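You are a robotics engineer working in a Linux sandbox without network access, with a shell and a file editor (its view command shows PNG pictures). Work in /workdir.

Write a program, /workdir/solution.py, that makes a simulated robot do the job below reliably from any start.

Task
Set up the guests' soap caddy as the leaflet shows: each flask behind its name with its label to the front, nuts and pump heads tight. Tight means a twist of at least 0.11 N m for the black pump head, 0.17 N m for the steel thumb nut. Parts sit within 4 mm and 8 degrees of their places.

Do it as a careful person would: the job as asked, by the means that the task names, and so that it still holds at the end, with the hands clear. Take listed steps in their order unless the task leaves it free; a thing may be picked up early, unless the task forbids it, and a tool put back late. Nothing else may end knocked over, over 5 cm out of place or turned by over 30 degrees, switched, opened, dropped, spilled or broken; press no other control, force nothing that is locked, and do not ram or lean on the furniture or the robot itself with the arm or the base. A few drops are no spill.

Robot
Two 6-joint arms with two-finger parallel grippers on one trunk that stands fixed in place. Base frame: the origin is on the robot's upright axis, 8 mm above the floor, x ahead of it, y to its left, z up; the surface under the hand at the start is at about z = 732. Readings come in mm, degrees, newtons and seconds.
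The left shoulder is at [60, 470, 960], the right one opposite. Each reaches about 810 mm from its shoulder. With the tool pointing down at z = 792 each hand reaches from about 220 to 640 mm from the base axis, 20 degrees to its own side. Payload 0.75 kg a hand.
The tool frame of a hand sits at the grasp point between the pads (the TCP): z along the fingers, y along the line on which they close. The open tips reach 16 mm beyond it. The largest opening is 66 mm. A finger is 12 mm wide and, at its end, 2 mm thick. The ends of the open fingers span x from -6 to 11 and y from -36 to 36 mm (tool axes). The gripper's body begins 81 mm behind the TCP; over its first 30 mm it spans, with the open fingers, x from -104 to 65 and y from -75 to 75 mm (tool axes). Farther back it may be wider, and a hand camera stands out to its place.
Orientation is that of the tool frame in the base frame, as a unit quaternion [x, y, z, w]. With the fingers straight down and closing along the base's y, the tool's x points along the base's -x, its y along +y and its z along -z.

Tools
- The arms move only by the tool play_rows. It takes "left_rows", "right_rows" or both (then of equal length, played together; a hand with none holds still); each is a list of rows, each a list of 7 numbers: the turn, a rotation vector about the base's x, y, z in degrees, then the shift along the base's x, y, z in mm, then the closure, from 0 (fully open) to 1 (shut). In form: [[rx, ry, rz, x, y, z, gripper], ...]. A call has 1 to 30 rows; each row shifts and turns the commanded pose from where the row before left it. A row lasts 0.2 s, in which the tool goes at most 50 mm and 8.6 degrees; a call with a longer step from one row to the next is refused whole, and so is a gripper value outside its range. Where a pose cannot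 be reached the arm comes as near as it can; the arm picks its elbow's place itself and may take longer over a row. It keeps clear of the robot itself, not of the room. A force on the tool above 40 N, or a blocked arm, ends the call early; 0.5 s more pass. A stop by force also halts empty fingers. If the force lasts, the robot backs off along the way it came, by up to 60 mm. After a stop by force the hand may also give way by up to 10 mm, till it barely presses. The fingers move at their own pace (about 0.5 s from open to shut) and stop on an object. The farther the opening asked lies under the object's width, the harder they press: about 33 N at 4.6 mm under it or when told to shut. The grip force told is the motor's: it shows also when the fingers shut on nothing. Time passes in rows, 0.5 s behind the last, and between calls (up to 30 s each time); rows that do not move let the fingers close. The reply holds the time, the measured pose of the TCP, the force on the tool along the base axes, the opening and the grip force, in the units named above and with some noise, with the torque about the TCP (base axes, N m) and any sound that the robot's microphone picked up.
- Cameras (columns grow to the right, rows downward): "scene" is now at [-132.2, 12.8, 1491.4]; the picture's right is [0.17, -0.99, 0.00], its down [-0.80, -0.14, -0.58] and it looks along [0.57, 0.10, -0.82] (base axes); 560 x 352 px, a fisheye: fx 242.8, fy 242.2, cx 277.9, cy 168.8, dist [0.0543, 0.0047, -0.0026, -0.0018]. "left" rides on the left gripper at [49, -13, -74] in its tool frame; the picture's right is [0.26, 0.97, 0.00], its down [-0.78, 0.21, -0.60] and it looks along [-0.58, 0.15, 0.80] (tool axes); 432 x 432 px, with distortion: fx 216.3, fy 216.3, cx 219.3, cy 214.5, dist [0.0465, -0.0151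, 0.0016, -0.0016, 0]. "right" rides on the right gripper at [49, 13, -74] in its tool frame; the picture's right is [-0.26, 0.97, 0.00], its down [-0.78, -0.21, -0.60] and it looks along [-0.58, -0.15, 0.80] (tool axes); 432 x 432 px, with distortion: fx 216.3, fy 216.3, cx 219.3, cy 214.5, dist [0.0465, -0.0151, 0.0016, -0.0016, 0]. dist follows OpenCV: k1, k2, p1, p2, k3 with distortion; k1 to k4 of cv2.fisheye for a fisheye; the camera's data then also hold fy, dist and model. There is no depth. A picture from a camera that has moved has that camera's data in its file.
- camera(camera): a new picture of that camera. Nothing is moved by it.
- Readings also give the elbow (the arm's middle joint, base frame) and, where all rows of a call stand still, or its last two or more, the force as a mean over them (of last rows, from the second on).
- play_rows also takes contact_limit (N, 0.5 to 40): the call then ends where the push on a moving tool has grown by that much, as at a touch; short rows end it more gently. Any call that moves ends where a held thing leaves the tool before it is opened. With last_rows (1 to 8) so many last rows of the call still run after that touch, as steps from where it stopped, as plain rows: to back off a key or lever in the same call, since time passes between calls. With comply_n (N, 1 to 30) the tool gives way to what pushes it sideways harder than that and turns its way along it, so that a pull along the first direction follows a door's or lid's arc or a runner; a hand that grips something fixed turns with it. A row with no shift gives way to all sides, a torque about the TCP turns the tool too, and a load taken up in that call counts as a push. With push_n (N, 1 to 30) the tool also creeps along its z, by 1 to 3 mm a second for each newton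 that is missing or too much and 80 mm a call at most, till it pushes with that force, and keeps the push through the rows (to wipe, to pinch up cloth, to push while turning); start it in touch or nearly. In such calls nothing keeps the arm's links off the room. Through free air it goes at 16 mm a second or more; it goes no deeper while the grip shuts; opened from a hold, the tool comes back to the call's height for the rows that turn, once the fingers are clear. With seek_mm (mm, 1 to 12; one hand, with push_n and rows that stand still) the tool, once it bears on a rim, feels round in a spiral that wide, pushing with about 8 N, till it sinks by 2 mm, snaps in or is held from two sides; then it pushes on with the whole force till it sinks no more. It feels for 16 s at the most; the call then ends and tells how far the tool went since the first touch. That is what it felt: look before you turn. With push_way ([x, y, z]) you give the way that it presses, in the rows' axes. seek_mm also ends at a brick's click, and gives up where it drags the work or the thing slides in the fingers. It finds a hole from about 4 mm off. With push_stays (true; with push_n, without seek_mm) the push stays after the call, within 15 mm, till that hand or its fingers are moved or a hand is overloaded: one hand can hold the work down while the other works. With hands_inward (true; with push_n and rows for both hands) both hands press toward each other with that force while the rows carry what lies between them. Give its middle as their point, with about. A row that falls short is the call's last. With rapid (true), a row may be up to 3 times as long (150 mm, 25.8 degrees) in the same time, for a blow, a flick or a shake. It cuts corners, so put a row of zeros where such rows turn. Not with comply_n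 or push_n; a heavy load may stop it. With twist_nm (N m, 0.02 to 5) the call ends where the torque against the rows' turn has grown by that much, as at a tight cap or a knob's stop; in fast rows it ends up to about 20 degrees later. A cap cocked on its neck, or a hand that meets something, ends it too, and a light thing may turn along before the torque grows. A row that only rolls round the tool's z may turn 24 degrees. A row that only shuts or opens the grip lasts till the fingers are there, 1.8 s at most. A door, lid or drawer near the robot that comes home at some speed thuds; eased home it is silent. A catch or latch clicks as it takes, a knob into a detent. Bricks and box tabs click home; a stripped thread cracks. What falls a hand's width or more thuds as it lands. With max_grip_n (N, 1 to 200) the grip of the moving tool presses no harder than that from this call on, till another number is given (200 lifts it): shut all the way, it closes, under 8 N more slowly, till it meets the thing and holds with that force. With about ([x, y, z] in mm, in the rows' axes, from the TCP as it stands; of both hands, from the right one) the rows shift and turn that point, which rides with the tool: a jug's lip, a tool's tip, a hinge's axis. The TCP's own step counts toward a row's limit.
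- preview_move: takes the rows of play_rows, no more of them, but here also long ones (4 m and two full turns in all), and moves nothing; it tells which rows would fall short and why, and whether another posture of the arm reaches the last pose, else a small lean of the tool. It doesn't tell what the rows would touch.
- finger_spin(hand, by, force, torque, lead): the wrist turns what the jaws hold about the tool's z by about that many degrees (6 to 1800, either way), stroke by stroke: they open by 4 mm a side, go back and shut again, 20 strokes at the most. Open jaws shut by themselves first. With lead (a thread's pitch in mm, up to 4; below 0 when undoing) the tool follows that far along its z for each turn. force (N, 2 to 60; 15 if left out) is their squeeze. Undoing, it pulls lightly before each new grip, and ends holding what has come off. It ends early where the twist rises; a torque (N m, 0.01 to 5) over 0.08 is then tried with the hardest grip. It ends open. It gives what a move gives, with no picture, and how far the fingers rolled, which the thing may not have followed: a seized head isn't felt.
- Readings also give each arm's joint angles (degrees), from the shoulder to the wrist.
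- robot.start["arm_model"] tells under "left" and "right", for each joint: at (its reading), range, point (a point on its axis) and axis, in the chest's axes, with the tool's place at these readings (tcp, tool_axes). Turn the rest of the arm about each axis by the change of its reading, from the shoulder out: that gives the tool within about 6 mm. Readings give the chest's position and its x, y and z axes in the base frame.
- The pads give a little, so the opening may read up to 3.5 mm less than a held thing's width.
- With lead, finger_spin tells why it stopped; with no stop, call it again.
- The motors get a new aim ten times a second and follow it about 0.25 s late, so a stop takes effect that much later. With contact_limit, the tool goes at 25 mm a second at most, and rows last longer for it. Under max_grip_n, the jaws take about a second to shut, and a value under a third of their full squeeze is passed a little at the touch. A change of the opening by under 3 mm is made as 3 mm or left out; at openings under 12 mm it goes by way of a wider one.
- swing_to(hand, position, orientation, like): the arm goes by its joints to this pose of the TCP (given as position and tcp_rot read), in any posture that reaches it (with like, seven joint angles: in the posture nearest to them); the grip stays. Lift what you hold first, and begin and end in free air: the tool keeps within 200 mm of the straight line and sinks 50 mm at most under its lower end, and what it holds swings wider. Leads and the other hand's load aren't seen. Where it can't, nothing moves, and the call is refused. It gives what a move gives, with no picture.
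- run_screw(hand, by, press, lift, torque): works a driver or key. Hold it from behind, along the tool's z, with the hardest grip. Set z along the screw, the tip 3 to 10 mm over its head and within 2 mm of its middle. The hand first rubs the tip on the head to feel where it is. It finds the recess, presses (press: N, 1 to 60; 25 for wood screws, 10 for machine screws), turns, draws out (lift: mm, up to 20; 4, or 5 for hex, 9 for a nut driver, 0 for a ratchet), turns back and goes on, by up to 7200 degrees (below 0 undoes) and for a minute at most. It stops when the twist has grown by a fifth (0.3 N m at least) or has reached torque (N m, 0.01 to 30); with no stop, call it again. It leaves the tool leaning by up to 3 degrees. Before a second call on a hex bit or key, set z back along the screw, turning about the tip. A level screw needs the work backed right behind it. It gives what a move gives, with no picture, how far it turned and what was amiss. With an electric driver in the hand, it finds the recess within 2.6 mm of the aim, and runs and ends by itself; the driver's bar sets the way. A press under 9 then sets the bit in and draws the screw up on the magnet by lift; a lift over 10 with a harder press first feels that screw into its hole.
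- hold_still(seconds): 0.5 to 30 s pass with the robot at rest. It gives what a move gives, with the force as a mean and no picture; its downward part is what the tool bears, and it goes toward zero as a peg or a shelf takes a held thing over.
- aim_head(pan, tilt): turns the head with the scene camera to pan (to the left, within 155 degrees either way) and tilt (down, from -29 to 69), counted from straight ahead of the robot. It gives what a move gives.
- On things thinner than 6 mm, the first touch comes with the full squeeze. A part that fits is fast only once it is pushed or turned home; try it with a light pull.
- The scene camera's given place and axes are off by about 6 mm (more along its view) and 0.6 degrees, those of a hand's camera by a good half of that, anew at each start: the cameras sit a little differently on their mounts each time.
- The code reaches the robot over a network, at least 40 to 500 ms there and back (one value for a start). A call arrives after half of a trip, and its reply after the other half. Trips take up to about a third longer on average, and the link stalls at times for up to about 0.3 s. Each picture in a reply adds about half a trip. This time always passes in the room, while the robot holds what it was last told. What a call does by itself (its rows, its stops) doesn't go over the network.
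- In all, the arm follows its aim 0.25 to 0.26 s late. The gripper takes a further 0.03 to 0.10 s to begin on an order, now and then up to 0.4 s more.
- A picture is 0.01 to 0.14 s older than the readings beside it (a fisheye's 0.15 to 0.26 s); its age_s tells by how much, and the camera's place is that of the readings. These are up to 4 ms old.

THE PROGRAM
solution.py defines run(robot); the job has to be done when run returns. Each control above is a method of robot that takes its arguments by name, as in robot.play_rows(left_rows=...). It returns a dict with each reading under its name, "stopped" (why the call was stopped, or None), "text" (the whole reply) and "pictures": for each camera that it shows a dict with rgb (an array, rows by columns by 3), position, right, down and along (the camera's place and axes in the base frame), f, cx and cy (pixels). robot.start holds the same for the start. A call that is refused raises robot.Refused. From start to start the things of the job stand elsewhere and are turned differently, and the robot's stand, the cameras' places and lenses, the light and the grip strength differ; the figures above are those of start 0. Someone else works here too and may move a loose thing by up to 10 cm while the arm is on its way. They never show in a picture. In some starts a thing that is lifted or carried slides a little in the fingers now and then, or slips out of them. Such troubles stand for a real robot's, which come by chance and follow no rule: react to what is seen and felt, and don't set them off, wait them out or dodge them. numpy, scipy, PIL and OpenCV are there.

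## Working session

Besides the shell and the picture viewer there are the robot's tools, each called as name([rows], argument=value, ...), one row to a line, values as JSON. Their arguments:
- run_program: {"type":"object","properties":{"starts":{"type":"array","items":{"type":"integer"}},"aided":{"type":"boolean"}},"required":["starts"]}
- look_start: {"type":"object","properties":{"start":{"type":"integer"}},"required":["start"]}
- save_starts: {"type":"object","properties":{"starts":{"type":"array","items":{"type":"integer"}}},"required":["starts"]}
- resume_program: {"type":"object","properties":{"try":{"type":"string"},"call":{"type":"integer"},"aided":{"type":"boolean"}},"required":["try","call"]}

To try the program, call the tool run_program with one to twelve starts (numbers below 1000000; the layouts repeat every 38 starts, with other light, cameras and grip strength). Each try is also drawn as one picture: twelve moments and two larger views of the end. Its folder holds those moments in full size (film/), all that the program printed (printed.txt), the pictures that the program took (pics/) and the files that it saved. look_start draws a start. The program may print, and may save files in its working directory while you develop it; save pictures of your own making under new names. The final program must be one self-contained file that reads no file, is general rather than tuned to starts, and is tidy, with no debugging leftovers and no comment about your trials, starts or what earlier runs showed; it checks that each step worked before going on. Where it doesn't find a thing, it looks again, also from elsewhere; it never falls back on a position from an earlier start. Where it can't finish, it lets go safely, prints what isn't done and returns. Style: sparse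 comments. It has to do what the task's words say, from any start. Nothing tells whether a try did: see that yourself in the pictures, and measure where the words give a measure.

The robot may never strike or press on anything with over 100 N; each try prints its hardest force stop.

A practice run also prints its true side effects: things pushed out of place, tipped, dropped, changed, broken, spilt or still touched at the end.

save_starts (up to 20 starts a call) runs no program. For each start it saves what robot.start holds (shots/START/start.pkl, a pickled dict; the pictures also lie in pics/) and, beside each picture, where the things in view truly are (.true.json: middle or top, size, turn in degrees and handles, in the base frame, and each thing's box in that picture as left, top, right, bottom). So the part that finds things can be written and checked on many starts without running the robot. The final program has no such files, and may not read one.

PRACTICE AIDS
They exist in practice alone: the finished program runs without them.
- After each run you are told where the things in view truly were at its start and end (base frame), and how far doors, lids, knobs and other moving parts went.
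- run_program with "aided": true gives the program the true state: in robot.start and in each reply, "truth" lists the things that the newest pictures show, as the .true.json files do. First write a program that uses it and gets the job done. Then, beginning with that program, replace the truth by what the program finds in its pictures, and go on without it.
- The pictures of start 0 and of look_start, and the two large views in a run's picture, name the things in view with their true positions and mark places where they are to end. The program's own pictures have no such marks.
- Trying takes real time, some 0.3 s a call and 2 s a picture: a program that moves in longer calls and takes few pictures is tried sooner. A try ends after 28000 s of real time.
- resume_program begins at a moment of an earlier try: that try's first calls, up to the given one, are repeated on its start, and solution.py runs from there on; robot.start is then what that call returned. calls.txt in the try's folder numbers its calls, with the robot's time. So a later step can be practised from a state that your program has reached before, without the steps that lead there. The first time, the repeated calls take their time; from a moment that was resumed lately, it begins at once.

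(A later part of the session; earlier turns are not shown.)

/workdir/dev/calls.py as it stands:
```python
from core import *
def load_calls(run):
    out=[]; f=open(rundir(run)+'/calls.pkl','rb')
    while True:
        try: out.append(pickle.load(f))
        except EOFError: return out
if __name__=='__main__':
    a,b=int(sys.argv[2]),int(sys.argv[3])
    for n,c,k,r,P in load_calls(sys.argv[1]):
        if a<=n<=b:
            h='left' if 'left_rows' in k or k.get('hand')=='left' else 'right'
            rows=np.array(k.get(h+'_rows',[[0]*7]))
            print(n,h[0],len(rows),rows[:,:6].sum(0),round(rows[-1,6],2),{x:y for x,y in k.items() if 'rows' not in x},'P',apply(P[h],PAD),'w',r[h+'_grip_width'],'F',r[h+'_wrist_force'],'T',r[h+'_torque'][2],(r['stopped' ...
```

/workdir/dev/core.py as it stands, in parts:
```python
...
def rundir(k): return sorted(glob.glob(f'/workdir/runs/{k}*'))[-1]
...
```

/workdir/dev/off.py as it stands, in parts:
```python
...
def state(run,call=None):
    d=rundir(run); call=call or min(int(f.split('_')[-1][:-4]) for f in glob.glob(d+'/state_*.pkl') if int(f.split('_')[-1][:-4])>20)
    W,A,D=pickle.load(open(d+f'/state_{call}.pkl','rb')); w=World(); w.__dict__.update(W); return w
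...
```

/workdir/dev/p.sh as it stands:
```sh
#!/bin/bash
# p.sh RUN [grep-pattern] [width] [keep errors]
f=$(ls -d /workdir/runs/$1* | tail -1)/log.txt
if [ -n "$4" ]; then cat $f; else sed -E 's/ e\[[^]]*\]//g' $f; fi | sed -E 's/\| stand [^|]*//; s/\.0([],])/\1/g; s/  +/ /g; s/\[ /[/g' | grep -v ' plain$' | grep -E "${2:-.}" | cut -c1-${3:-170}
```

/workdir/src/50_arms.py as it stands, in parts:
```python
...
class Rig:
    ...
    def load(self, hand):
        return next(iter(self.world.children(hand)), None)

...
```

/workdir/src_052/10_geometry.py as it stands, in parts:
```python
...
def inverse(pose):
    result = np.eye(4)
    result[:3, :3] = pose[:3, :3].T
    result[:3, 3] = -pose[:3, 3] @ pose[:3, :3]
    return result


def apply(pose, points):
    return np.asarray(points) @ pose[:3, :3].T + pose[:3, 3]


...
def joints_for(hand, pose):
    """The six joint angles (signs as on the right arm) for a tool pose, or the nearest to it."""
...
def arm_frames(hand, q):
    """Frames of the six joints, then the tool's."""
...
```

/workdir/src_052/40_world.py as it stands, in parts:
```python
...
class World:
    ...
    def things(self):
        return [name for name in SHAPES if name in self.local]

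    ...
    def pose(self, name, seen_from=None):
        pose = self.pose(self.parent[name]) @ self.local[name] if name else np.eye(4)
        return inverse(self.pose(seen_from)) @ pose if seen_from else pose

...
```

run_program(starts=[391,392,393,394,395,396,398,399], aided=true)

```text
start 391: the program ran to its end; ended at 2120 s after 1094 calls; force stops 0; side effects: none; picture: runs/054_start391/film.png
truly, at the start (base frame, mm): black bottle caddy middle [457.0, 102.0, 816.0], turned -65.0 degrees; steel drip dish middle [234.0, 435.0, 750.0], turned -61.0 degrees; teal shampoo flask middle [456.0, 366.0, 814.0], turned 16.0 degrees; pink conditioner flask middle [356.0, 396.0, 814.0], turned -13.0 degrees; orange shower gel flask middle [395.0, 294.0, 814.0], turned 2.0 degrees; silver lock plate middle [252.0, 153.0, 760.0], turned -101.0 degrees; steel thumb nut middle [383.0, -77.0, 751.0], turned 22.0 degrees; steel thumb nut middle [309.0, -112.0, 751.0], turned -121.0 degrees; black pump head middle [480.0, -107.0, 832.0], turned -81.0 degrees; black pump head middle [490.0, -168.0, 832.0], turned -81.0 degrees; black pump head middle [500.0, -230.0, 832.0], turned -81.0 degrees; grey drying stand middle [497.0, -167.0, 800.0], turned -81.0 degrees; grey plate rest middle [252.0, 153.0, 750.0], turned -101.0 degrees
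truly, at the end (base frame, mm): black bottle caddy middle [464.0, 103.0, 816.0], turned -67.0 degrees; steel drip dish middle [437.0, 90.0, 760.0], turned 113.0 degrees; teal shampoo flask middle [464.0, 169.0, 824.0], turned -69.0 degrees; pink conditioner flask middle [487.0, 112.0, 824.0], turned -70.0 degrees; orange shower gel flask middle [511.0, 55.0, 824.0], turned -68.0 degrees; silver lock plate middle [487.0, 113.0, 877.0], turned 112.0 degrees; steel thumb nut middle [531.0, 9.0, 888.0], turned -75.0 degrees; black pump head middle [457.0, 166.0, 856.0], turned -65.0 degrees; black pump head middle [481.0, 110.0, 856.0], turned -71.0 degrees; black pump head middle [505.0, 52.0, 856.0], turned -67.0 degrees; grey plate rest middle [252.0, 153.0, 750.0], turned -101.0 degrees
1088 The caddy is set up.
pecks 12 moves 10 cpu 118 di te pi or lo nu pu pu pu

start 392: the program ran to its end; ended at 3186 s after 1454 calls; force stops 0; side effects: none; picture: runs/054_start392/film.png
truly, at the start (base frame, mm): black bottle caddy middle [481.0, -55.0, 814.0], turned -87.0 degrees; steel drip dish middle [353.0, 164.0, 748.0], turned 14.0 degrees; teal shampoo flask middle [443.0, 256.0, 812.0], turned -71.0 degrees; pink conditioner flask middle [419.0, 353.0, 812.0], turned 83.0 degrees; orange shower gel flask middle [490.0, 171.0, 812.0], turned -85.0 degrees; silver lock plate middle [296.0, -131.0, 758.0], turned -70.0 degrees; steel thumb nut middle [459.0, -258.0, 749.0], turned -80.0 degrees; steel thumb nut middle [398.0, -349.0, 749.0], turned -68.0 degrees; black pump head middle [548.0, -266.0, 830.0], turned -92.0 degrees; black pump head middle [546.0, -328.0, 830.0], turned -92.0 degrees; black pump head middle [545.0,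 -390.0, 830.0], turned -92.0 degrees; grey plate rest middle [296.0, -131.0, 748.0], turned -70.0 degrees; grey drying stand middle [554.0, -328.0, 798.0], turned -92.0 degrees
truly, at the end (base frame, mm): black bottle caddy middle [486.0, -59.0, 814.0], turned -89.0 degrees; steel drip dish middle [457.0, -58.0, 758.0], turned -89.0 degrees; teal shampoo flask middle [510.0, 4.0, 822.0], turned -90.0 degrees; pink conditioner flask middle [511.0, -58.0, 822.0], turned -90.0 degrees; orange shower gel flask middle [513.0, -120.0, 822.0], turned -91.0 degrees; silver lock plate middle [512.0, -57.0, 875.0], turned 91.0 degrees; black pump head middle [503.0, 4.0, 854.0], turned -89.0 degrees; black pump head middle [504.0, -58.0, 854.0], turned -89.0 degrees; black pump head middle [506.0, -120.0, 854.0], turned -86.0 degrees; grey drying stand middle [554.0, -328.0, 798.0], turned -92.0 degrees; grey plate rest middle [296.0, -131.0, 748.0], turned -70.0 degrees
32 !! [67] None ['the left wrist leant on something, up to 5 N']
32 !! [69] None ['the left wrist leant on something, up to 5 N']
32 !! [70] None ['the left wrist leant on something, up to 9 N']
32 !! [71] None ['the left wrist leant on something, up to 12 N']
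32 !! [72] None ['the left wrist leant on something, up to 11 N']
32 !! [73] None ['the left wrist leant on something, up to 13 N']
32 !! [74] None ['the left wrist leant on something, up to 15 N']
1446 The caddy is set up.
pecks 14 moves 12 cpu 136 di te pi or lo nu pu pu pu

start 393: the program ran to its end; ended at 2343 s after 1365 calls; force stops 0; side effects: none; picture: runs/054_start393/film.png
truly, at the start (base frame, mm): black bottle caddy middle [399.0, 27.0, 812.0], turned -78.0 degrees; steel drip dish middle [256.0, 316.0, 746.0], turned 53.0 degrees; teal shampoo flask middle [496.0, 320.0, 810.0], turned -84.0 degrees; pink conditioner flask middle [378.0, 357.0, 810.0], turned -107.0 degrees; orange shower gel flask middle [488.0, 243.0, 810.0], turned -109.0 degrees; silver lock plate middle [217.0, 39.0, 756.0], turned -89.0 degrees; steel thumb nut middle [388.0, -282.0, 747.0], turned 7.0 degrees; steel thumb nut middle [297.0, -264.0, 747.0], turned -62.0 degrees; black pump head middle [533.0, -207.0, 828.0], turned -115.0 degrees; black pump head middle [507.0, -263.0, 828.0], turned -115.0 degrees; black pump head middle [480.0, -320.0, 828.0], turned -115.0 degrees; grey drying stand middle [513.0, -266.0, 796.0], turned -115.0 degrees; grey plate rest middle [217.0, 39.0, 746.0], turned -89.0 degrees
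truly, at the end (base frame, mm): black bottle caddy middle [396.0, 27.0, 812.0], turned -81.0 degrees; steel drip dish middle [366.0, 21.0, 756.0], turned -81.0 degrees; teal shampoo flask middle [411.0, 92.0, 820.0], turned -83.0 degrees; pink conditioner flask middle [421.0, 31.0, 820.0], turned -83.0 degrees; orange shower gel flask middle [431.0, -30.0, 820.0], turned -83.0 degrees; silver lock plate middle [420.0, 30.0, 873.0], turned 99.0 degrees; steel thumb nut middle [403.0, 141.0, 884.0], turned 87.0 degrees; black pump head middle [404.0, 91.0, 852.0], turned -81.0 degrees; black pump head middle [414.0, 30.0, 852.0], turned -82.0 degrees; black pump head middle [424.0, -32.0, 852.0], turned -79.0 degrees; grey drying stand middle [513.0, -266.0, 796.0], turned -115.0 degrees
208 !! [216] None ["left hand out of reach, approached as far as the arm can: row 1 (row 1: th
208 !! [217] None ["left hand out of reach, approached as far as the arm can: row 1 (row 1: th
208 !! [218] None ["left hand out of reach, approached as far as the arm can: row 1 (row 1: th
208 !! [220] None ["left hand out of reach, approached as far as the arm can: row 1 (row 1: th
208 !! [221] None ["left hand out of reach, approached as far as the arm can: row 1 (row 1: th
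208 !! [222] None ["left hand out of reach, approached as far as the arm can: row 1 (row 1: th
208 !! [223] None ["left hand out of reach, approached as far as the arm can: row 1 (row 1: th
1357 The caddy is set up.
pecks 29 moves 15 cpu 161 di te pi or lo nu nu pu pu pu

start 394: the program ran to its end; ended at 2139 s after 1131 calls; force stops 0; side effects: none; picture: runs/054_start394/film.png
truly, at the start (base frame, mm): black bottle caddy middle [460.0, 52.0, 812.0], turned -90.0 degrees; steel drip dish middle [347.0, 418.0, 746.0], turned -82.0 degrees; teal shampoo flask middle [453.0, 357.0, 810.0], turned -128.0 degrees; pink conditioner flask middle [481.0, 457.0, 810.0], turned 37.0 degrees; orange shower gel flask middle [536.0, 279.0, 810.0], turned -69.0 degrees; silver lock plate middle [306.0, 151.0, 756.0], turned -78.0 degrees; steel thumb nut middle [355.0, -88.0, 746.0], turned -80.0 degrees; steel thumb nut middle [384.0, -241.0, 746.0], turned -113.0 degrees; black pump head middle [577.0, -166.0, 828.0], turned -102.0 degrees; black pump head middle [564.0, -227.0, 828.0], turned -102.0 degrees; black pump head middle [550.0, -287.0, 828.0], turned -102.0 degrees; grey plate rest middle [306.0, 151.0, 746.0], turned -78.0 degrees; grey drying stand middle [571.0, -228.0, 796.0], turned -102.0 degrees
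truly, at the end (base frame, mm): black bottle caddy middle [459.0, 52.0, 812.0], turned -91.0 degrees; steel drip dish middle [429.0, 51.0, 756.0], turned -91.0 degrees; teal shampoo flask middle [485.0, 113.0, 820.0], turned -93.0 degrees; pink conditioner flask middle [484.0, 51.0, 820.0], turned -94.0 degrees; orange shower gel flask middle [482.0, -11.0, 820.0], turned -94.0 degrees; silver lock plate middle [484.0, 51.0, 873.0], turned 89.0 degrees; black pump head middle [478.0, 113.0, 852.0], turned -91.0 degrees; black pump head middle [477.0, 51.0, 852.0], turned -90.0 degrees; black pump head middle [475.0, -11.0, 852.0], turned -88.0 degrees; grey plate rest middle [306.0, 151.0, 746.0], turned -78.0 degrees
32 drip dish: the dish does not sit right
491 right thumb nut: the first nut is not where it was
521 !! [533] stopped in row 6 (right hand): the held thing left the tool; the commanded pose i
521 right thumb nut: the first nut did not come along
1123 The caddy is set up.
pecks 11 moves 13 cpu 139 di te pi or lo nu nu pu pu pu

start 395: the program ran to its end; ended at 967 s after 556 calls; force stops 0; side effects: none; picture: runs/054_start395/film.png
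truly, at the start (base frame, mm): black bottle caddy middle [496.0, 20.0, 821.0], turned -70.0 degrees; steel drip dish middle [466.0, 383.0, 755.0], turned 168.0 degrees; teal shampoo flask middle [615.0, 292.0, 819.0], turned -101.0 degrees; pink conditioner flask middle [537.0, 494.0, 819.0], turned -164.0 degrees; orange shower gel flask middle [427.0, 250.0, 819.0], turned -64.0 degrees; silver lock plate middle [342.0, -21.0, 765.0], turned -81.0 degrees; steel thumb nut middle [462.0, -168.0, 756.0], turned 24.0 degrees; steel thumb nut middle [482.0, -215.0, 756.0], turned -12.0 degrees; black pump head middle [568.0, -254.0, 837.0], turned -47.0 degrees; black pump head middle [610.0, -299.0, 837.0], turned -47.0 degrees; black pump head middle [643.0, -356.0, 772.0], turned -172.0 degrees; grey plate rest middle [342.0, -21.0, 755.0], turned -81.0 degrees; grey drying stand middle [615.0, -294.0, 805.0], turned -47.0 degrees
truly, at the end (base frame, mm): black bottle caddy middle [493.0, 20.0, 821.0], turned -69.0 degrees; steel drip dish middle [465.0, 9.0, 765.0], turned 111.0 degrees; teal shampoo flask middle [493.0, 86.0, 829.0], turned -69.0 degrees; pink conditioner flask middle [515.0, 30.0, 829.0], turned -68.0 degrees; orange shower gel flask middle [538.0, -29.0, 829.0], turned -69.0 degrees; silver lock plate middle [516.0, 28.0, 882.0], turned -68.0 degrees; steel thumb nut middle [257.0, 414.0, 756.0], turned 30.0 degrees; black pump head middle [568.0, -254.0, 837.0], turned -47.0 degrees; black pump head middle [610.0, -299.0, 837.0], turned -47.0 degrees; black pump head middle [643.0, -356.0, 772.0], turned -172.0 degrees
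265 left thumb nut: the caddy is not where it was
341 left thumb nut: no grip takes the first nut to its place
372 right thumb nut: no grip takes the first nut to its place
380 right thumb nut: no grip takes the first nut to its place
410 right thumb nut: no grip takes the first nut to its place
418 right thumb nut: no grip takes the first nut to its place
448 left thumb nut: no grip takes the first nut to its place
532 Not done: left thumb nut, right thumb nut, pump head on the teal flask, pump head on the p
pecks 7 moves 7 cpu 158 di te pi or lo nu[-340.4 -104.4 -137. ]/0 pu[220.7 -46.4 -24. ]/22 pu[277.7 -23.3 -24. ]/22 pu[342.8 -13.  -89. ]/-103

start 396: the program ran to its end; ended at 1858 s after 974 calls; force stops 0; side effects: none; picture: runs/054_start396/film.png
truly, at the start (base frame, mm): black bottle caddy middle [401.0, -36.0, 803.0], turned -87.0 degrees; steel drip dish middle [283.0, 353.0, 737.0], turned 129.0 degrees; teal shampoo flask middle [447.0, 277.0, 801.0], turned -98.0 degrees; pink conditioner flask middle [431.0, 378.0, 801.0], turned -92.0 degrees; orange shower gel flask middle [519.0, 58.0, 801.0], turned 81.0 degrees; silver lock plate middle [264.0, -2.0, 747.0], turned -87.0 degrees; steel thumb nut middle [248.0, -212.0, 738.0], turned -5.0 degrees; steel thumb nut middle [396.0, -349.0, 738.0], turned -142.0 degrees; black pump head middle [536.0, -202.0, 819.0], turned -89.0 degrees; black pump head middle [537.0, -264.0, 819.0], turned -89.0 degrees; black pump head middle [538.0, -326.0, 819.0], turned -89.0 degrees; grey plate rest middle [264.0, -2.0, 737.0], turned -87.0 degrees; grey drying stand middle [544.0, -264.0, 787.0], turned -89.0 degrees
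truly, at the end (base frame, mm): black bottle caddy middle [383.0, -50.0, 803.0], turned -80.0 degrees; steel drip dish middle [354.0, -56.0, 747.0], turned -80.0 degrees; teal shampoo flask middle [398.0, 16.0, 811.0], turned -81.0 degrees; pink conditioner flask middle [408.0, -46.0, 811.0], turned -81.0 degrees; orange shower gel flask middle [418.0, -107.0, 811.0], turned -82.0 degrees; silver lock plate middle [407.0, -45.0, 864.0], turned -81.0 degrees; steel thumb nut middle [390.0, 65.0, 875.0], turned -60.0 degrees; steel thumb nut middle [427.0, -156.0, 875.0], turned 124.0 degrees; black pump head middle [391.0, 15.0, 843.0], turned -81.0 degrees; black pump head middle [401.0, -47.0, 843.0], turned -77.0 degrees; black pump head middle [411.0, -108.0, 843.0], turned -80.0 degrees
286 left thumb nut: the caddy is not where it was
609 !! [643] stopped in row 9 (right hand): the arm was blocked (hand on something outside); t
609 pump head on the teal flask: the third pump is not where it was
965 The caddy is set up.
pecks 12 moves 12 cpu 124 di te pi or lo nu nu pu pu pu

start 398: the program ran to its end; ended at 2694 s after 1264 calls; force stops 0; side effects: none; picture: runs/054_start398/film.png
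truly, at the start (base frame, mm): black bottle caddy middle [509.0, 11.0, 821.0], turned -81.0 degrees; steel drip dish middle [476.0, 426.0, 755.0], turned -103.0 degrees; teal shampoo flask middle [534.0, 330.0, 819.0], turned -128.0 degrees; pink conditioner flask middle [560.0, 439.0, 819.0], turned 145.0 degrees; orange shower gel flask middle [584.0, 181.0, 819.0], turned -97.0 degrees; silver lock plate middle [324.0, -25.0, 765.0], turned -122.0 degrees; steel thumb nut middle [461.0, -225.0, 756.0], turned -151.0 degrees; steel thumb nut middle [303.0, -229.0, 756.0], turned -91.0 degrees; black pump head middle [635.0, -236.0, 837.0], turned -106.0 degrees; black pump head middle [617.0, -295.0, 837.0], turned -106.0 degrees; black pump head middle [600.0, -355.0, 837.0], turned -106.0 degrees; grey plate rest middle [324.0, -25.0, 755.0], turned -122.0 degrees; grey drying stand middle [624.0, -297.0, 805.0], turned -106.0 degrees
truly, at the end (base frame, mm): black bottle caddy middle [509.0, 9.0, 821.0], turned -82.0 degrees; steel drip dish middle [479.0, 4.0, 765.0], turned 98.0 degrees; teal shampoo flask middle [525.0, 74.0, 829.0], turned -85.0 degrees; pink conditioner flask middle [534.0, 13.0, 829.0], turned -84.0 degrees; orange shower gel flask middle [541.0, -49.0, 829.0], turned -84.0 degrees; silver lock plate middle [533.0, 13.0, 882.0], turned -82.0 degrees; black pump head middle [518.0, 73.0, 861.0], turned -80.0 degrees; black pump head middle [527.0, 12.0, 861.0], turned -84.0 degrees; black pump head middle [534.0, -50.0, 861.0], turned -82.0 degrees
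1256 The caddy is set up.
pecks 15 moves 13 cpu 122 di te pi or lo nu nu pu pu pu

start 399: the program ran to its end; ended at 2437 s after 1214 calls; force stops 0; side effects: none; picture: runs/054_start399/film.png
truly, at the start (base frame, mm): black bottle caddy middle [486.0, -56.0, 809.0], turned -108.0 degrees; steel drip dish middle [386.0, 318.0, 743.0], turned 47.0 degrees; teal shampoo flask middle [500.0, 287.0, 807.0], turned -143.0 degrees; pink conditioner flask middle [621.0, 280.0, 807.0], turned -104.0 degrees; orange shower gel flask middle [618.0, 118.0, 807.0], turned 41.0 degrees; silver lock plate middle [322.0, -14.0, 753.0], turned -101.0 degrees; steel thumb nut middle [338.0, -211.0, 744.0], turned -129.0 degrees; steel thumb nut middle [301.0, -349.0, 744.0], turned -67.0 degrees; black pump head middle [423.0, -268.0, 825.0], turned -102.0 degrees; black pump head middle [410.0, -329.0, 825.0], turned -102.0 degrees; black pump head middle [397.0, -389.0, 825.0], turned -102.0 degrees; grey drying stand middle [417.0, -330.0, 793.0], turned -102.0 degrees; grey plate rest middle [322.0, -14.0, 743.0], turned -101.0 degrees
truly, at the end (base frame, mm): black bottle caddy middle [489.0, -57.0, 809.0], turned -109.0 degrees; steel drip dish middle [460.0, -46.0, 753.0], turned -109.0 degrees; teal shampoo flask middle [533.0, -7.0, 817.0], turned -110.0 degrees; pink conditioner flask middle [512.0, -66.0, 817.0], turned -110.0 degrees; orange shower gel flask middle [492.0, -124.0, 817.0], turned -111.0 degrees; silver lock plate middle [514.0, -66.0, 870.0], turned -109.0 degrees; black pump head middle [526.0, -5.0, 850.0], turned -107.0 degrees; black pump head middle [505.0, -63.0, 849.0], turned -109.0 degrees; black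 pump head middle [485.0, -122.0, 849.0], turned -107.0 degrees; grey drying stand middle [417.0, -330.0, 793.0], turned -102.0 degrees
32 drip dish: the left hand cannot reach so far
52 drip dish: the left hand cannot reach so far
53 drip dish: no clear way for the left hand
67 drip dish: the left hand cannot reach so far
112 drip dish: the left hand cannot reach so far
1207 The caddy is set up.
pecks 16 moves 17 cpu 143 di te pi or lo nu nu pu pu pu
```

```bash
cd /workdir; for r in 391 392 393 394 395 396 398 399; do echo "--- $r"; dev/p.sh 054_start$r '^==|Setback|^!!' 130 | awk '/^!!/{k=substr($0,12,30); if(k==last){n++; next} last=k} {print}' | head -34; done
```

```text
--- 391
== [32] dish left lean -10 w1.5 to caddy cost 1.5 [0. -31.1 10. ] 0 True
== [79] orange flask left lean 20 w23 to caddy cost 0.2 [62. 25.2 10. ] 0 True
== [122] pink flask left lean 0 w23 to caddy cost 0.0 [0. 25.2 10. ] 0 True
== [172] teal flask left lean 0 w23 to caddy cost 0.0 [-62. 25.2 10. ] 0 True
== [218] plate left lean 0 w42 to caddy cost 0.1 [0. 25.2 131. ] 0 True
== [264] first nut left lean 20 w23 to caddy cost 0.2 [-112. 25.2 143. ] 0 True
== [421] second nut left lean 30 w23 to caddy cost 0.7 [112. 25.2 143. ] 120 True
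== [658] third pump right lean -80 w21 to teal flask cost 6.8 [0. 0. 134.] 3 True
== [760] second pump right lean 70 w31.5 to pink flask cost 4.5 [0. 0. 134.] 3 True
== [900] first pump right lean 52 w31.5 to orange flask cost 3.1 [0. 0. 134.] 3 True
--- 392
== [32] dish left lean 38 w1.5 to caddy cost 2.3 [0. -31.1 10. ] 0 True
!! [67] play_rows None ['the left wrist leant on something, up to 5 N']
Setback at the drip dish: the dish does not sit right
== [111] dish right lean -10 w1.5 to caddy cost 0.1 [0. -31.1 10. ] 0 True
== [154] orange flask left lean 10 w23 to table cost 4.7 [370. 0. 0.] 0 False
== [185] orange flask right lean 10 w23 to caddy cost 0.1 [62. 25.2 10. ] 0 True
== [226] pink flask left lean 38 w23 to caddy cost 1.3 [0. 25.2 10. ] 0 True
== [273] teal flask left lean 30 w23 to caddy cost 0.6 [-62. 25.2 10. ] 0 True
== [317] plate right lean -20 w42 to caddy cost 0.5 [0. 25.2 131. ] 0 True
== [358] first nut right lean 45 w23 to caddy cost 1.3 [-112. 25.2 143. ] 180 True
Setback at the left thumb nut: the first nut does not sit right
Setback at the left thumb nut: the first nut does not sit right
== [686] second nut right lean 0 w23 to caddy cost 0.0 [112. 25.2 143. ] -90 True
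== [890] third pump right lean 52 w31.5 to teal flask cost 2.4 [0. 0. 134.] 3 True
Setback at the pump head on the teal flask: the left hand cannot reach so far
== [1132] second pump right lean 30 w31.5 to pink flask cost 1.5 [0. 0. 134.] 3 True
== [1268] first pump right lean 20 w31.5 to orange flask cost 0.2 [0. 0. 134.] 3 True
--- 393
== [32] dish left lean 0 w1.5 to caddy cost 0.0 [0. -31.1 10. ] 0 True
== [76] orange flask left lean 30 w23 to caddy cost 0.6 [62. 25.2 10. ] 0 True
== [119] pink flask left lean 10 w23 to caddy cost 0.1 [0. 25.2 10. ] 0 True
== [160] teal flask left lean 0 w23 to caddy cost 0.0 [-62. 25.2 10. ] 0 True
== [208] plate left lean 0 w42 to caddy cost 10.8 [0. 25.2 131. ] 0 True
!! [216] play_rows None ["left hand out of reach, approached as far as the arm can: row 1 (row 1: the arm would meet the robot's b
Setback at the lock plate: the grip missed the plate
== [256] plate left lean 10 w42 to caddy cost 11.3 [0. 25.2 131. ] 0 True
Setback at the lock plate: the caddy is not where it was
== [308] plate left lean 10 w42 to rest cost 4.7 [0. -18. 14.] 0 False
== [325] plate left lean 10 w42 to caddy cost 1.0 [0. 25.2 131. ] 180 True
Setback at the lock plate: the plate does not go into its place
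== [527] plate left lean 10 w42 to caddy cost 8.1 [0. 25.2 131. ] 0 True
!! [541] play_rows stopped in row 24 (left hand): the held thing left the tool; the commanded pose is now the measured one []
Setback at the lock plate: stopped in row 24 (left hand): the held thing left the tool; the commanded pose is now the measured one
== [569] plate left lean -38 w42 to caddy cost 11.6 [0. 25.2 131. ] 180 True
== [608] first nut right lean 45 w23 to caddy cost 1.4 [-112. 25.2 143. ] -120 True
== [762] second nut right lean 0 w23 to caddy cost 0.0 [112. 25.2 143. ] 180 True
== [1001] third pump right lean 45 w31.5 to teal flask cost 2.5 [0. 0. 134.] 3 True
== [1104] second pump right lean 38 w31.5 to pink flask cost 1.4 [0. 0. 134.] 3 True
== [1231] first pump right lean 20 w31.5 to orange flask cost 0.2 [0. 0. 134.] 3 True
--- 394
== [32] dish left lean -20 w1.5 to caddy cost 0.2 [0. -31.1 10. ] 180 True
Setback at the drip dish: the dish does not sit right
== [105] dish left lean -10 w1.5 to caddy cost 0.1 [0. -31.1 10. ] 180 True
== [148] orange flask left lean 30 w23 to caddy cost 0.6 [62. 25.2 10. ] 0 True
== [192] pink flask left lean 20 w23 to caddy cost 0.2 [0. 25.2 10. ] 0 True
== [233] teal flask left lean 0 w23 to caddy cost 0.0 [-62. 25.2 10. ] 0 True
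== [280] plate left lean -20 w42 to caddy cost 0.2 [0. 25.2 131. ] 0 True
== [326] second nut left lean 20 w23 to caddy cost 0.2 [-112. 25.2 143. ] 90 True
== [491] first nut right lean 20 w23 to caddy cost 0.2 [112. 25.2 143. ] 30 True
Setback at the right thumb nut: the first nut is not where it was
== [521] first nut right lean 20 w23 to caddy cost 0.2 [112. 25.2 143. ] 30 True
!! [533] play_rows stopped in row 6 (right hand): the held thing left the tool; the commanded pose is now the measured one []
Setback at the right thumb nut: the first nut did not come along
== [561] first nut right lean 20 w23 to caddy cost 0.2 [112. 25.2 143. ] 30 True
== [746] third pump right lean 80 w21 to teal flask cost 6.4 [0. 0. 134.] 3 True
== [842] second pump right lean 52 w21 to pink flask cost 3.8 [0. 0. 134.] 3 True
== [1005] first pump right lean 30 w31.5 to orange flask cost 1.6 [0. 0. 134.] 3 True
--- 395
== [32] dish left lean 20 w1.5 to caddy cost 2.7 [0. -31.1 10. ] 180 True
== [75] orange flask left lean 45 w23 to caddy cost 1.6 [62. 25.2 10. ] 0 True
== [128] pink flask left lean 38 w23 to caddy cost 0.9 [0. 25.2 10. ] 0 True
== [176] teal flask left lean 20 w23 to caddy cost 0.2 [-62. 25.2 10. ] 0 True
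== [223] plate left lean -30 w42 to caddy cost 0.6 [0. 25.2 131. ] 180 True
== [265] first nut right lean 30 w23 to table cost 4.2 [330. 160. 0.] 0 False
== [299] first nut left lean 0 w23 to caddy cost 0.0 [-112. 25.2 143. ] 180 True
Setback at the left thumb nut: the caddy is not where it was
Setback at the left thumb nut: no grip takes the first nut to its place
Setback at the right thumb nut: no grip takes the first nut to its place
Setback at the right thumb nut: no grip takes the first nut to its place
Setback at the right thumb nut: no grip takes the first nut to its place
Setback at the right thumb nut: no grip takes the first nut to its place
Setback at the left thumb nut: no grip takes the first nut to its place
Setback at the left thumb nut: no grip takes the first nut to its place
Setback at the right thumb nut: no grip takes the first nut to its place
Setback at the right thumb nut: no grip takes the first nut to its place
Setback at the left thumb nut: no grip takes the first nut to its place
Setback at the left thumb nut: no grip takes the first nut to its place
!! [551] play_rows stopped in row 28 (left hand): the force on the tool changed by as much as was asked; the commanded pose now li
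--- 396
== [32] dish left lean -20 w1.5 to caddy cost 0.4 [0. -31.1 10. ] 0 True
== [74] orange flask left lean 20 w23 to table cost 4.5 [530. 80. 0.] 0 False
== [112] orange flask left lean 38 w23 to caddy cost 0.9 [62. 25.2 10. ] 0 True
== [155] pink flask left lean 20 w23 to caddy cost 0.3 [0. 25.2 10. ] 0 True
== [202] teal flask left lean 10 w23 to caddy cost 0.1 [-62. 25.2 10. ] 0 True
== [245] plate right lean 10 w42 to caddy cost 0.1 [0. 25.2 131. ] 180 True
== [286] second nut right lean 30 w23 to caddy cost 0.6 [-112. 25.2 143. ] 30 True
Setback at the left thumb nut: the caddy is not where it was
== [323] second nut right lean 30 w23 to caddy cost 0.1 [-112. 25.2 143. ] 30 True
== [464] first nut right lean 0 w23 to caddy cost 0.0 [112. 25.2 143. ] 0 True
== [609] third pump right lean 38 w31.5 to teal flask cost 1.6 [0. 0. 134.] 3 True
!! [643] play_rows stopped in row 9 (right hand): the arm was blocked (hand on something outside); the commanded pose is now the m
Setback at the pump head on the teal flask: the third pump is not where it was
== [769] second pump right lean 10 w31.5 to pink flask cost 0.1 [0. 0. 134.] 3 True
== [868] first pump right lean 0 w31.5 to orange flask cost 0.0 [0. 0. 134.] 3 True
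--- 398
== [32] dish left lean -10 w1.5 to table cost 3.5 [450. 480. 0.] 45 False
== [68] dish left lean 30 w1.5 to caddy cost 0.6 [0. -31.1 10. ] 0 True
== [114] orange flask left lean 45 w23 to caddy cost 1.3 [62. 25.2 10. ] 0 True
== [164] pink flask left lean 0 w23 to table cost 3.3 [570. 440. 0.] 0 False
== [193] pink flask left lean 30 w23 to caddy cost 0.8 [0. 25.2 10. ] 0 True
== [235] teal flask left lean 20 w23 to caddy cost 0.2 [-62. 25.2 10. ] 0 True
== [286] plate left lean -38 w42 to caddy cost 0.9 [0. 25.2 131. ] 180 True
== [335] second nut right lean 0 w23 to table cost 3.7 [370. -120. 0.] 0 False
== [364] second nut left lean 30 w23 to caddy cost 0.6 [-112. 25.2 143. ] 90 True
== [535] first nut right lean 20 w23 to caddy cost 0.4 [112. 25.2 143. ] 30 True
== [763] third pump right lean 70 w21 to teal flask cost 5.7 [0. 0. 134.] 3 True
== [898] second pump right lean 52 w31.5 to pink flask cost 2.7 [0. 0. 134.] 3 True
== [1093] first pump right lean 38 w31.5 to orange flask cost 1.5 [0. 0. 134.] 3 True
--- 399
== [32] dish left lean -20 w1.5 to caddy cost 7.2 [0. -31.1 10. ] 0 True
Setback at the drip dish: the left hand cannot reach so far
== [52] dish left lean -20 w1.5 to caddy cost 1.1 [0. -31.1 10. ] 0 True
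Setback at the drip dish: the left hand cannot reach so far
Setback at the drip dish: no clear way for the left hand
== [67] dish left lean -20 w1.5 to caddy cost 1.8 [0. -31.1 10. ] 0 True
Setback at the drip dish: the left hand cannot reach so far
== [112] dish left lean -20 w1.5 to caddy cost 7.3 [0. -31.1 10. ] 0 True
Setback at the drip dish: the left hand cannot reach so far
== [131] dish left lean -20 w1.5 to table cost 5.7 [410. 80. 0.] -90 False
== [150] dish right lean -20 w1.5 to caddy cost 0.2 [0. -31.1 10. ] 0 True
== [194] orange flask left lean 30 w23 to table cost 7.4 [370. 160. 0.] -90 False
== [224] orange flask right lean 45 w23 to caddy cost 1.4 [62. 25.2 10. ] 0 True
== [267] pink flask left lean 45 w23 to caddy cost 1.3 [0. 25.2 10. ] 0 True
== [310] teal flask left lean 38 w23 to caddy cost 0.9 [-62. 25.2 10. ] 0 True
== [353] plate right lean 20 w42 to caddy cost 0.2 [0. 25.2 131. ] 180 True
== [396] first nut right lean 52 w23 to caddy cost 1.9 [-112. 25.2 143. ] -150 True
== [646] second nut right lean 0 w23 to caddy cost 0.0 [112. 25.2 143. ] 0 True
== [792] third pump right lean 10 w31.5 to orange flask cost 4.9 [0. 0. 134.] 80 False
== [826] third pump right lean 45 w31.5 to teal flask cost 2.6 [0. 0. 134.] 3 True
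== [996] second pump right lean 45 w31.5 to pink flask cost 1.9 [0. 0. 134.] 3 True
== [1124] first pump right lean 20 w31.5 to orange flask cost 0.2 [0. 0. 134.] 3 True
```

```bash
cd /workdir; dev/p.sh 054_start392 . 170 e | awk '/== \[32\]/,/CHECKPOINT 8/' | head -50; grep -m1 'leant' runs/054_start392/log.txt; cd dev; python3 calls.py 054_start392 64 76 | cut -c1-220
```

```text
== [32] dish left lean 38 w1.5 to caddy cost 2.3 [0. -31.1 10. ] 0 True
#11 [35] left caddy 0.59/215/4.4 e[-0.1 3.2 -0.8 -3.9] | dish 0.79/544/3.3 e[-0.2 0.3 1.7 -4. ]
#12 [37] left caddy 0.64/225/2.1 e[-0.1 3.3 -0.8 -3.9] | dish 0.79/520/1.4 e[-0.4 0. 1.6 -4. ]
#13 [39] left caddy 0.62/80/1.8 e[-0.1 3.4 -1. -3.9] | dish 0.73/484/3.4 e[-0.4 0.7 1.9 -3.9]
#14 [48] left caddy 0.67/365/3.4 e[-0.1 3.2 -0.9 -3.6] | dish 0.83/236/5.0 e[-0.2 -1.6 1. 0.1]
#15 [52] left caddy 0.52/750/4.4 e[-0.1 3.2 -0.9 -3.4] | dish 0.69/238/3.3 e[1.1 2.3 1.5 -3.4]
#16 [53] right caddy 0.57/1130/2.5 e[-0.1 3. -1.2 -2.9] | dish 0.50/338/5.2 e[0.7 3.9 -1.4 -4.6]
#17 [56] left caddy 0.45/815/6.5 e[-0.1 2.9 -1. -2.7] | dish 0.65/240/1.2 e[1.4 4.4 -1.3 -5.4]
#18 [57] right caddy 0.61/1165/1.2 e[-0.1 2.8 -1. -2.6] | dish 0.51/393/2.5 e[0.9 3.8 -1.4 -9.2]
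#19 [60] left caddy 0.69/645/3.0 e[-0.1 2.8 -1. -2.6] | dish 0.77/246/4.2 e[1.3 4.6 -0.3 -7.4]
#20 [61] right caddy 0.56/1145/1.0 e[-0.1 2.8 -1. -2.6] | dish 0.70/398/4.0 e[2.5 7. -0.2 -6.6]
 step [-1. -2.1 1.5 -26.9]
 step [-0.7 0.1 -0.2 -23.8]
 step [-0.4 -0.7 0.6 -22.7]
 step [-0.1 1. -1. -19.3]
 step [-0.4 -1.4 0.7 -17.6]
!! [67] play_rows None ['the left wrist leant on something, up to 5 N']
 step [-0.1 0.8 0.3 -15.9]
 step [-0.2 0.4 0.6 -15.9]
!! [69] play_rows None ['the left wrist leant on something, up to 5 N']
 step [-0.3 0.2 1. -15.7]
!! [70] play_rows None ['the left wrist leant on something, up to 9 N']
 step [-0.2 0.3 1.4 -15.9]
!! [71] play_rows None ['the left wrist leant on something, up to 12 N']
 step [-0. 0.8 2.4 -15.5]
!! [72] play_rows None ['the left wrist leant on something, up to 11 N']
 step [0. 1.5 2.2 -14.6]
!! [73] play_rows None ['the left wrist leant on something, up to 13 N']
 step [-0.4 0.1 2.7 -14.4]
!! [74] play_rows None ['the left wrist leant on something, up to 15 N']
 step [-0. 1.3 1.7 -13.7]
!! [75] play_rows None ['the left wrist leant on something, up to 21 N']
 step [-0.1 -0.1 3.6 -14.4]
 [75] lowered dish [-5.2 -2. -0.2 -0.9 -4.6 19.4] [4.9, -7.7, 3.4] 2.2
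!! [76] play_rows None ['the left wrist leant on something, up to 17 N']
 [76] down dish [-10.1 3.4 1. -8.8 8.5 19.7] [-11.3, 9.8, 1.8] 2.2
 [77] down dish [-10.4 3.5 1.4 -4.7 10.1 21.5] [-11.9, 9.7, 1.6] 2.2
#21 [81] left caddy 0.63/1555/0.8 e[0.1 2.1 0.1 -2.6] | dish 0.84/298/6.0 e[0.2 1.9 -5.5 -5.8]
#22 [82] right caddy 0.65/1510/3.2 e[-0.2 3.7 -0.7 -2.6] | dish 0.63/446/7.5 e[-0.2 4.1 -2.7 -4.4]
 [82] left dish [4.5 0. 0.1 -6.1 8.8 3.2]
Setback at the drip dish: the dish does not sit right
** CHECKPOINT 82 t 183.2 cpu 71 recover
!! [67] play_rows None ['the left wrist leant on something, up to 5 N']
64 l 3 [-0.3 -0.5 -0.1  1.1 -0.3 -2.8] 1.0 {} P [432.2 -53.7 797.7] w 2.2 F [-3.6, 2.9, 1.0] T -0.19 
65 l 3 [ 0.5  0.1 -0.7 -3.5  0.1 -3.2] 1.0 {} P [430.5 -52.1 794.3] w 2.2 F [-4.3, 3.6, 1.2] T 0.09 
66 l 3 [-0.4 -0.3  0.5  1.4 -1.8 -2.3] 1.0 {} P [432.8 -53.8 792.6] w 2.2 F [-1.6, 2.2, 2.4] T -0.13 
67 l 3 [ 0.6  0.4 -0.3 -2.1  1.5 -3.1] 1.0 {} P [430.6 -53.3 790.9] w 2.2 F [-3.7, 4.2, 1.8] T 0.09 
68 l 3 [-0.4 -0.1  0.6  3.5  0.7 -2.2] 1.0 {} P [430.9 -53.7 790.8] w 2.2 F [-4.5, 4.4, 2.4] T -0.11 
69 l 3 [-0.   0.1  0.   0.4  0.6 -2.7] 1.0 {} P [431.1 -54.1 790.6] w 2.2 F [-6.1, 4.5, 2.4] T -0.1 
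70 l 3 [ 0.1  0.4 -0.3 -0.9  1.3 -2.7] 1.0 {} P [431.  -54.4 790.8] w 2.2 F [-2.5, 1.3, 2.7] T -0.05 
71 l 3 [ 0.2  0.2  0.   0.3  1.1 -2.6] 1.0 {} P [430.6 -55.2 790.5] w 2.2 F [-5.7, 4.3, 3.1] T 0.06 
72 l 3 [ 0.5  0.2  0.3  0.7  1.8 -2.6] 1.0 {} P [430.  -55.1 789.6] w 2.2 F [-8.6, 6.5, 4.2] T 0.13 
73 l 3 [ 0.2 -0.2  0.5  2.4  1.2 -2.6] 1.0 {} P [431.3 -55.7 789.4] w 2.2 F [0.5, -1.5, 3.0] T -0.09 
74 l 3 [ 0.4  0.5 -0.3 -1.   2.6 -2.6] 1.0 {} P [430.1 -54.8 788.7] w 2.2 F [-6.5, 4.6, 3.7] T 0.19 
75 l 3 [-0.2  0.1  0.5  2.1  0.5 -2.1] 1.0 {} P [431.4 -56.5 789.3] w 2.2 F [4.9, -7.7, 3.4] T -0.09 
76 l 7 [ 3.8  3.2  0.3 13.4 -6.9 23.4] 1.0 {} P [446.  -50.2 790.9] w 2.2 F [-11.3, 9.8, 1.8] T 0.13 
```

```bash
cd /workdir/dev; cat show.py; python3 show.py 054_start392 "[18,20]" 520 2 n; cat > /tmp/q.py <<'E'
from off import *
def callsof(run):
    f=open(rundir(run)+'/calls.pkl','rb'); out={}
    while True:
        try: c=pickle.load(f); out[c[0]]=c
        except EOFError: return out
if __name__=='__main__':
    w=state('054_start392',32); C=callsof('054_start392')
    for n in (66,67,70):
        t=C[n][4]['left']; print(n,t[:3,3],joints_for('left',t)); c=inverse(w.pose('caddy'))
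        print('tool in caddy\n',(c@t)[:3].round(2).tolist()); 
        print('post tops in tool',apply(inverse(t)@w.pose('caddy'),[(x,ROW,z) for x in POSTS for z in (146,131)]))
        for k in w.things():
            if k!='dish':
                P=apply(inverse(t)@w.pose(k),POINTS[k]); B=bulk_for(2.2); d=(B.planes[...,:3]@P.T+B.planes[...,3:]).max(1); print(k,d.min(1).round(0),P[d.min(0).argmin()])
        F=arm_frames('left',joints_for('left',t)); print([f[:3,3].round() for f in F])
        print({k:w.pose(k)[:3,3].round() for k in w.things()})
        break
E
cp /tmp/q.py q.py; python3 q.py
```

```text
from core import *
S=loadshots(rundir(sys.argv[1])+'/shots.pkl'); idx=eval(sys.argv[2]); sz=int(sys.argv[3]) if len(sys.argv)>3 else 432; nc=int(sys.argv[4]) if len(sys.argv)>4 else 4; opt=sys.argv[5] if len(sys.argv)>5 else ''
ims=[]
for i in idx:
    if i>=len(S): break
    s=S[i]; p=Picture(s['hand'],s['pic'],None); p.free=np.unpackbits(s['free']).reshape(p.free.shape)*1.
    roi=np.concatenate([m[0] for m in s['marks']]) if 'z' in opt and s['marks'] else np.array([[130,110],[310,290]]) if 'c' in opt else None
    ims.append(draw(p,[] if 'n' in opt else s['marks'],(sz,sz),roi,text=f"{s['n']} {s['tag']}"))
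montage(ims,nc); print(len(S))
287
66 [435.2 -51.  800.5] [-42.7  60.9  51.  -49.8  57.3  65.6]
tool in caddy
 [[-0.75, 0.06, 0.66, -7.12], [-0.15, 0.96, -0.25, -48.61], [-0.65, -0.28, -0.71, 61.19]]
post tops in tool [[  12.4   40.3 -147.9]
 [  22.2   44.6 -137.3]
 [-154.8   53.6    0.5]
 [-145.1   57.8   11.1]]
caddy [11. 11. 47. 16. 22. 29. 51. 22. 22. 21.] [  32.6   54.8 -119. ]
plate [114. 116. 135. 159. 114. 121. 110.  90.  95. 122.] [ -5.6 -99.6 103.8]
rest [133. 135. 154. 156. 126. 128. 108. 101. 107. 133.] [  11.  -112.   116.2]
stand [160. 152. 161. 217. 146. 147. 174. 146. 147. 174.] [-110.6  100.9  147.8]
leaflet [ 96. 142. 149. 141. 182. 181. 190. 119. 104. 142.] [ 116.6  170.8 -100.9]
teal flask [147. 141. 200. 113. 176. 150. 148. 176. 150. 148.] [ 177.9  -12.6 -223.3]
pink flask [218. 216. 275. 185. 240. 213. 220. 240. 213. 220.] [ 249.5  -26.  -295. ]
orange flask [ 81.  69. 128.  54. 124. 100.  90. 124. 100.  90.] [ 119.1   32.7 -165.3]
first nut [239. 241. 260. 276. 154. 159. 200. 154. 159. 200.] [-113.2   41.4  167.1]
second nut [313. 315. 334. 366. 232. 235. 274. 232. 235. 274.] [-169.1  -15.7  241.6]
first pump [268. 258. 227. 333. 300. 301. 326. 300. 301. 326.] [-331.3   93.3  126.7]
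second pump [223. 212. 184. 279. 243. 244. 266. 243. 244. 266.] [-285.6   94.7   84.3]
third pump [181. 167. 142. 226. 186. 187. 206. 186. 187. 206.] [-240.4   95.3   42.1]
[array([ 60., 470., 960.]), array([ 60., 470., 960.]), array([ 274.,  272., 1053.]), array([479.,  84., 941.]), array([479.,  84., 941.]), array([479.,  84., 941.]), array([435., -51., 801.])]
{'caddy': array([484., -56., 739.]), 'dish': array([355., 163., 739.]), 'plate': array([ 299., -132.,  753.]), 'rest': array([ 299., -132.,  739.]), 'stand': array([ 557., -330.,  739.]), 'leaflet': array([737., 285., 739.]), 'teal flask': array([446., 258., 739.]), 'pink flask': array([423., 355., 739.]), 'orange flask': array([494., 172., 739.]), 'first nut': array([ 462., -259.,  739.]), 'second nut': array([ 401., -350.,  739.]), 'first pump': array([ 555., -392.,  853.]), 'second pump': array([ 557., -330.,  853.]), 'third pump': array([ 559., -268.,  853.])}
```

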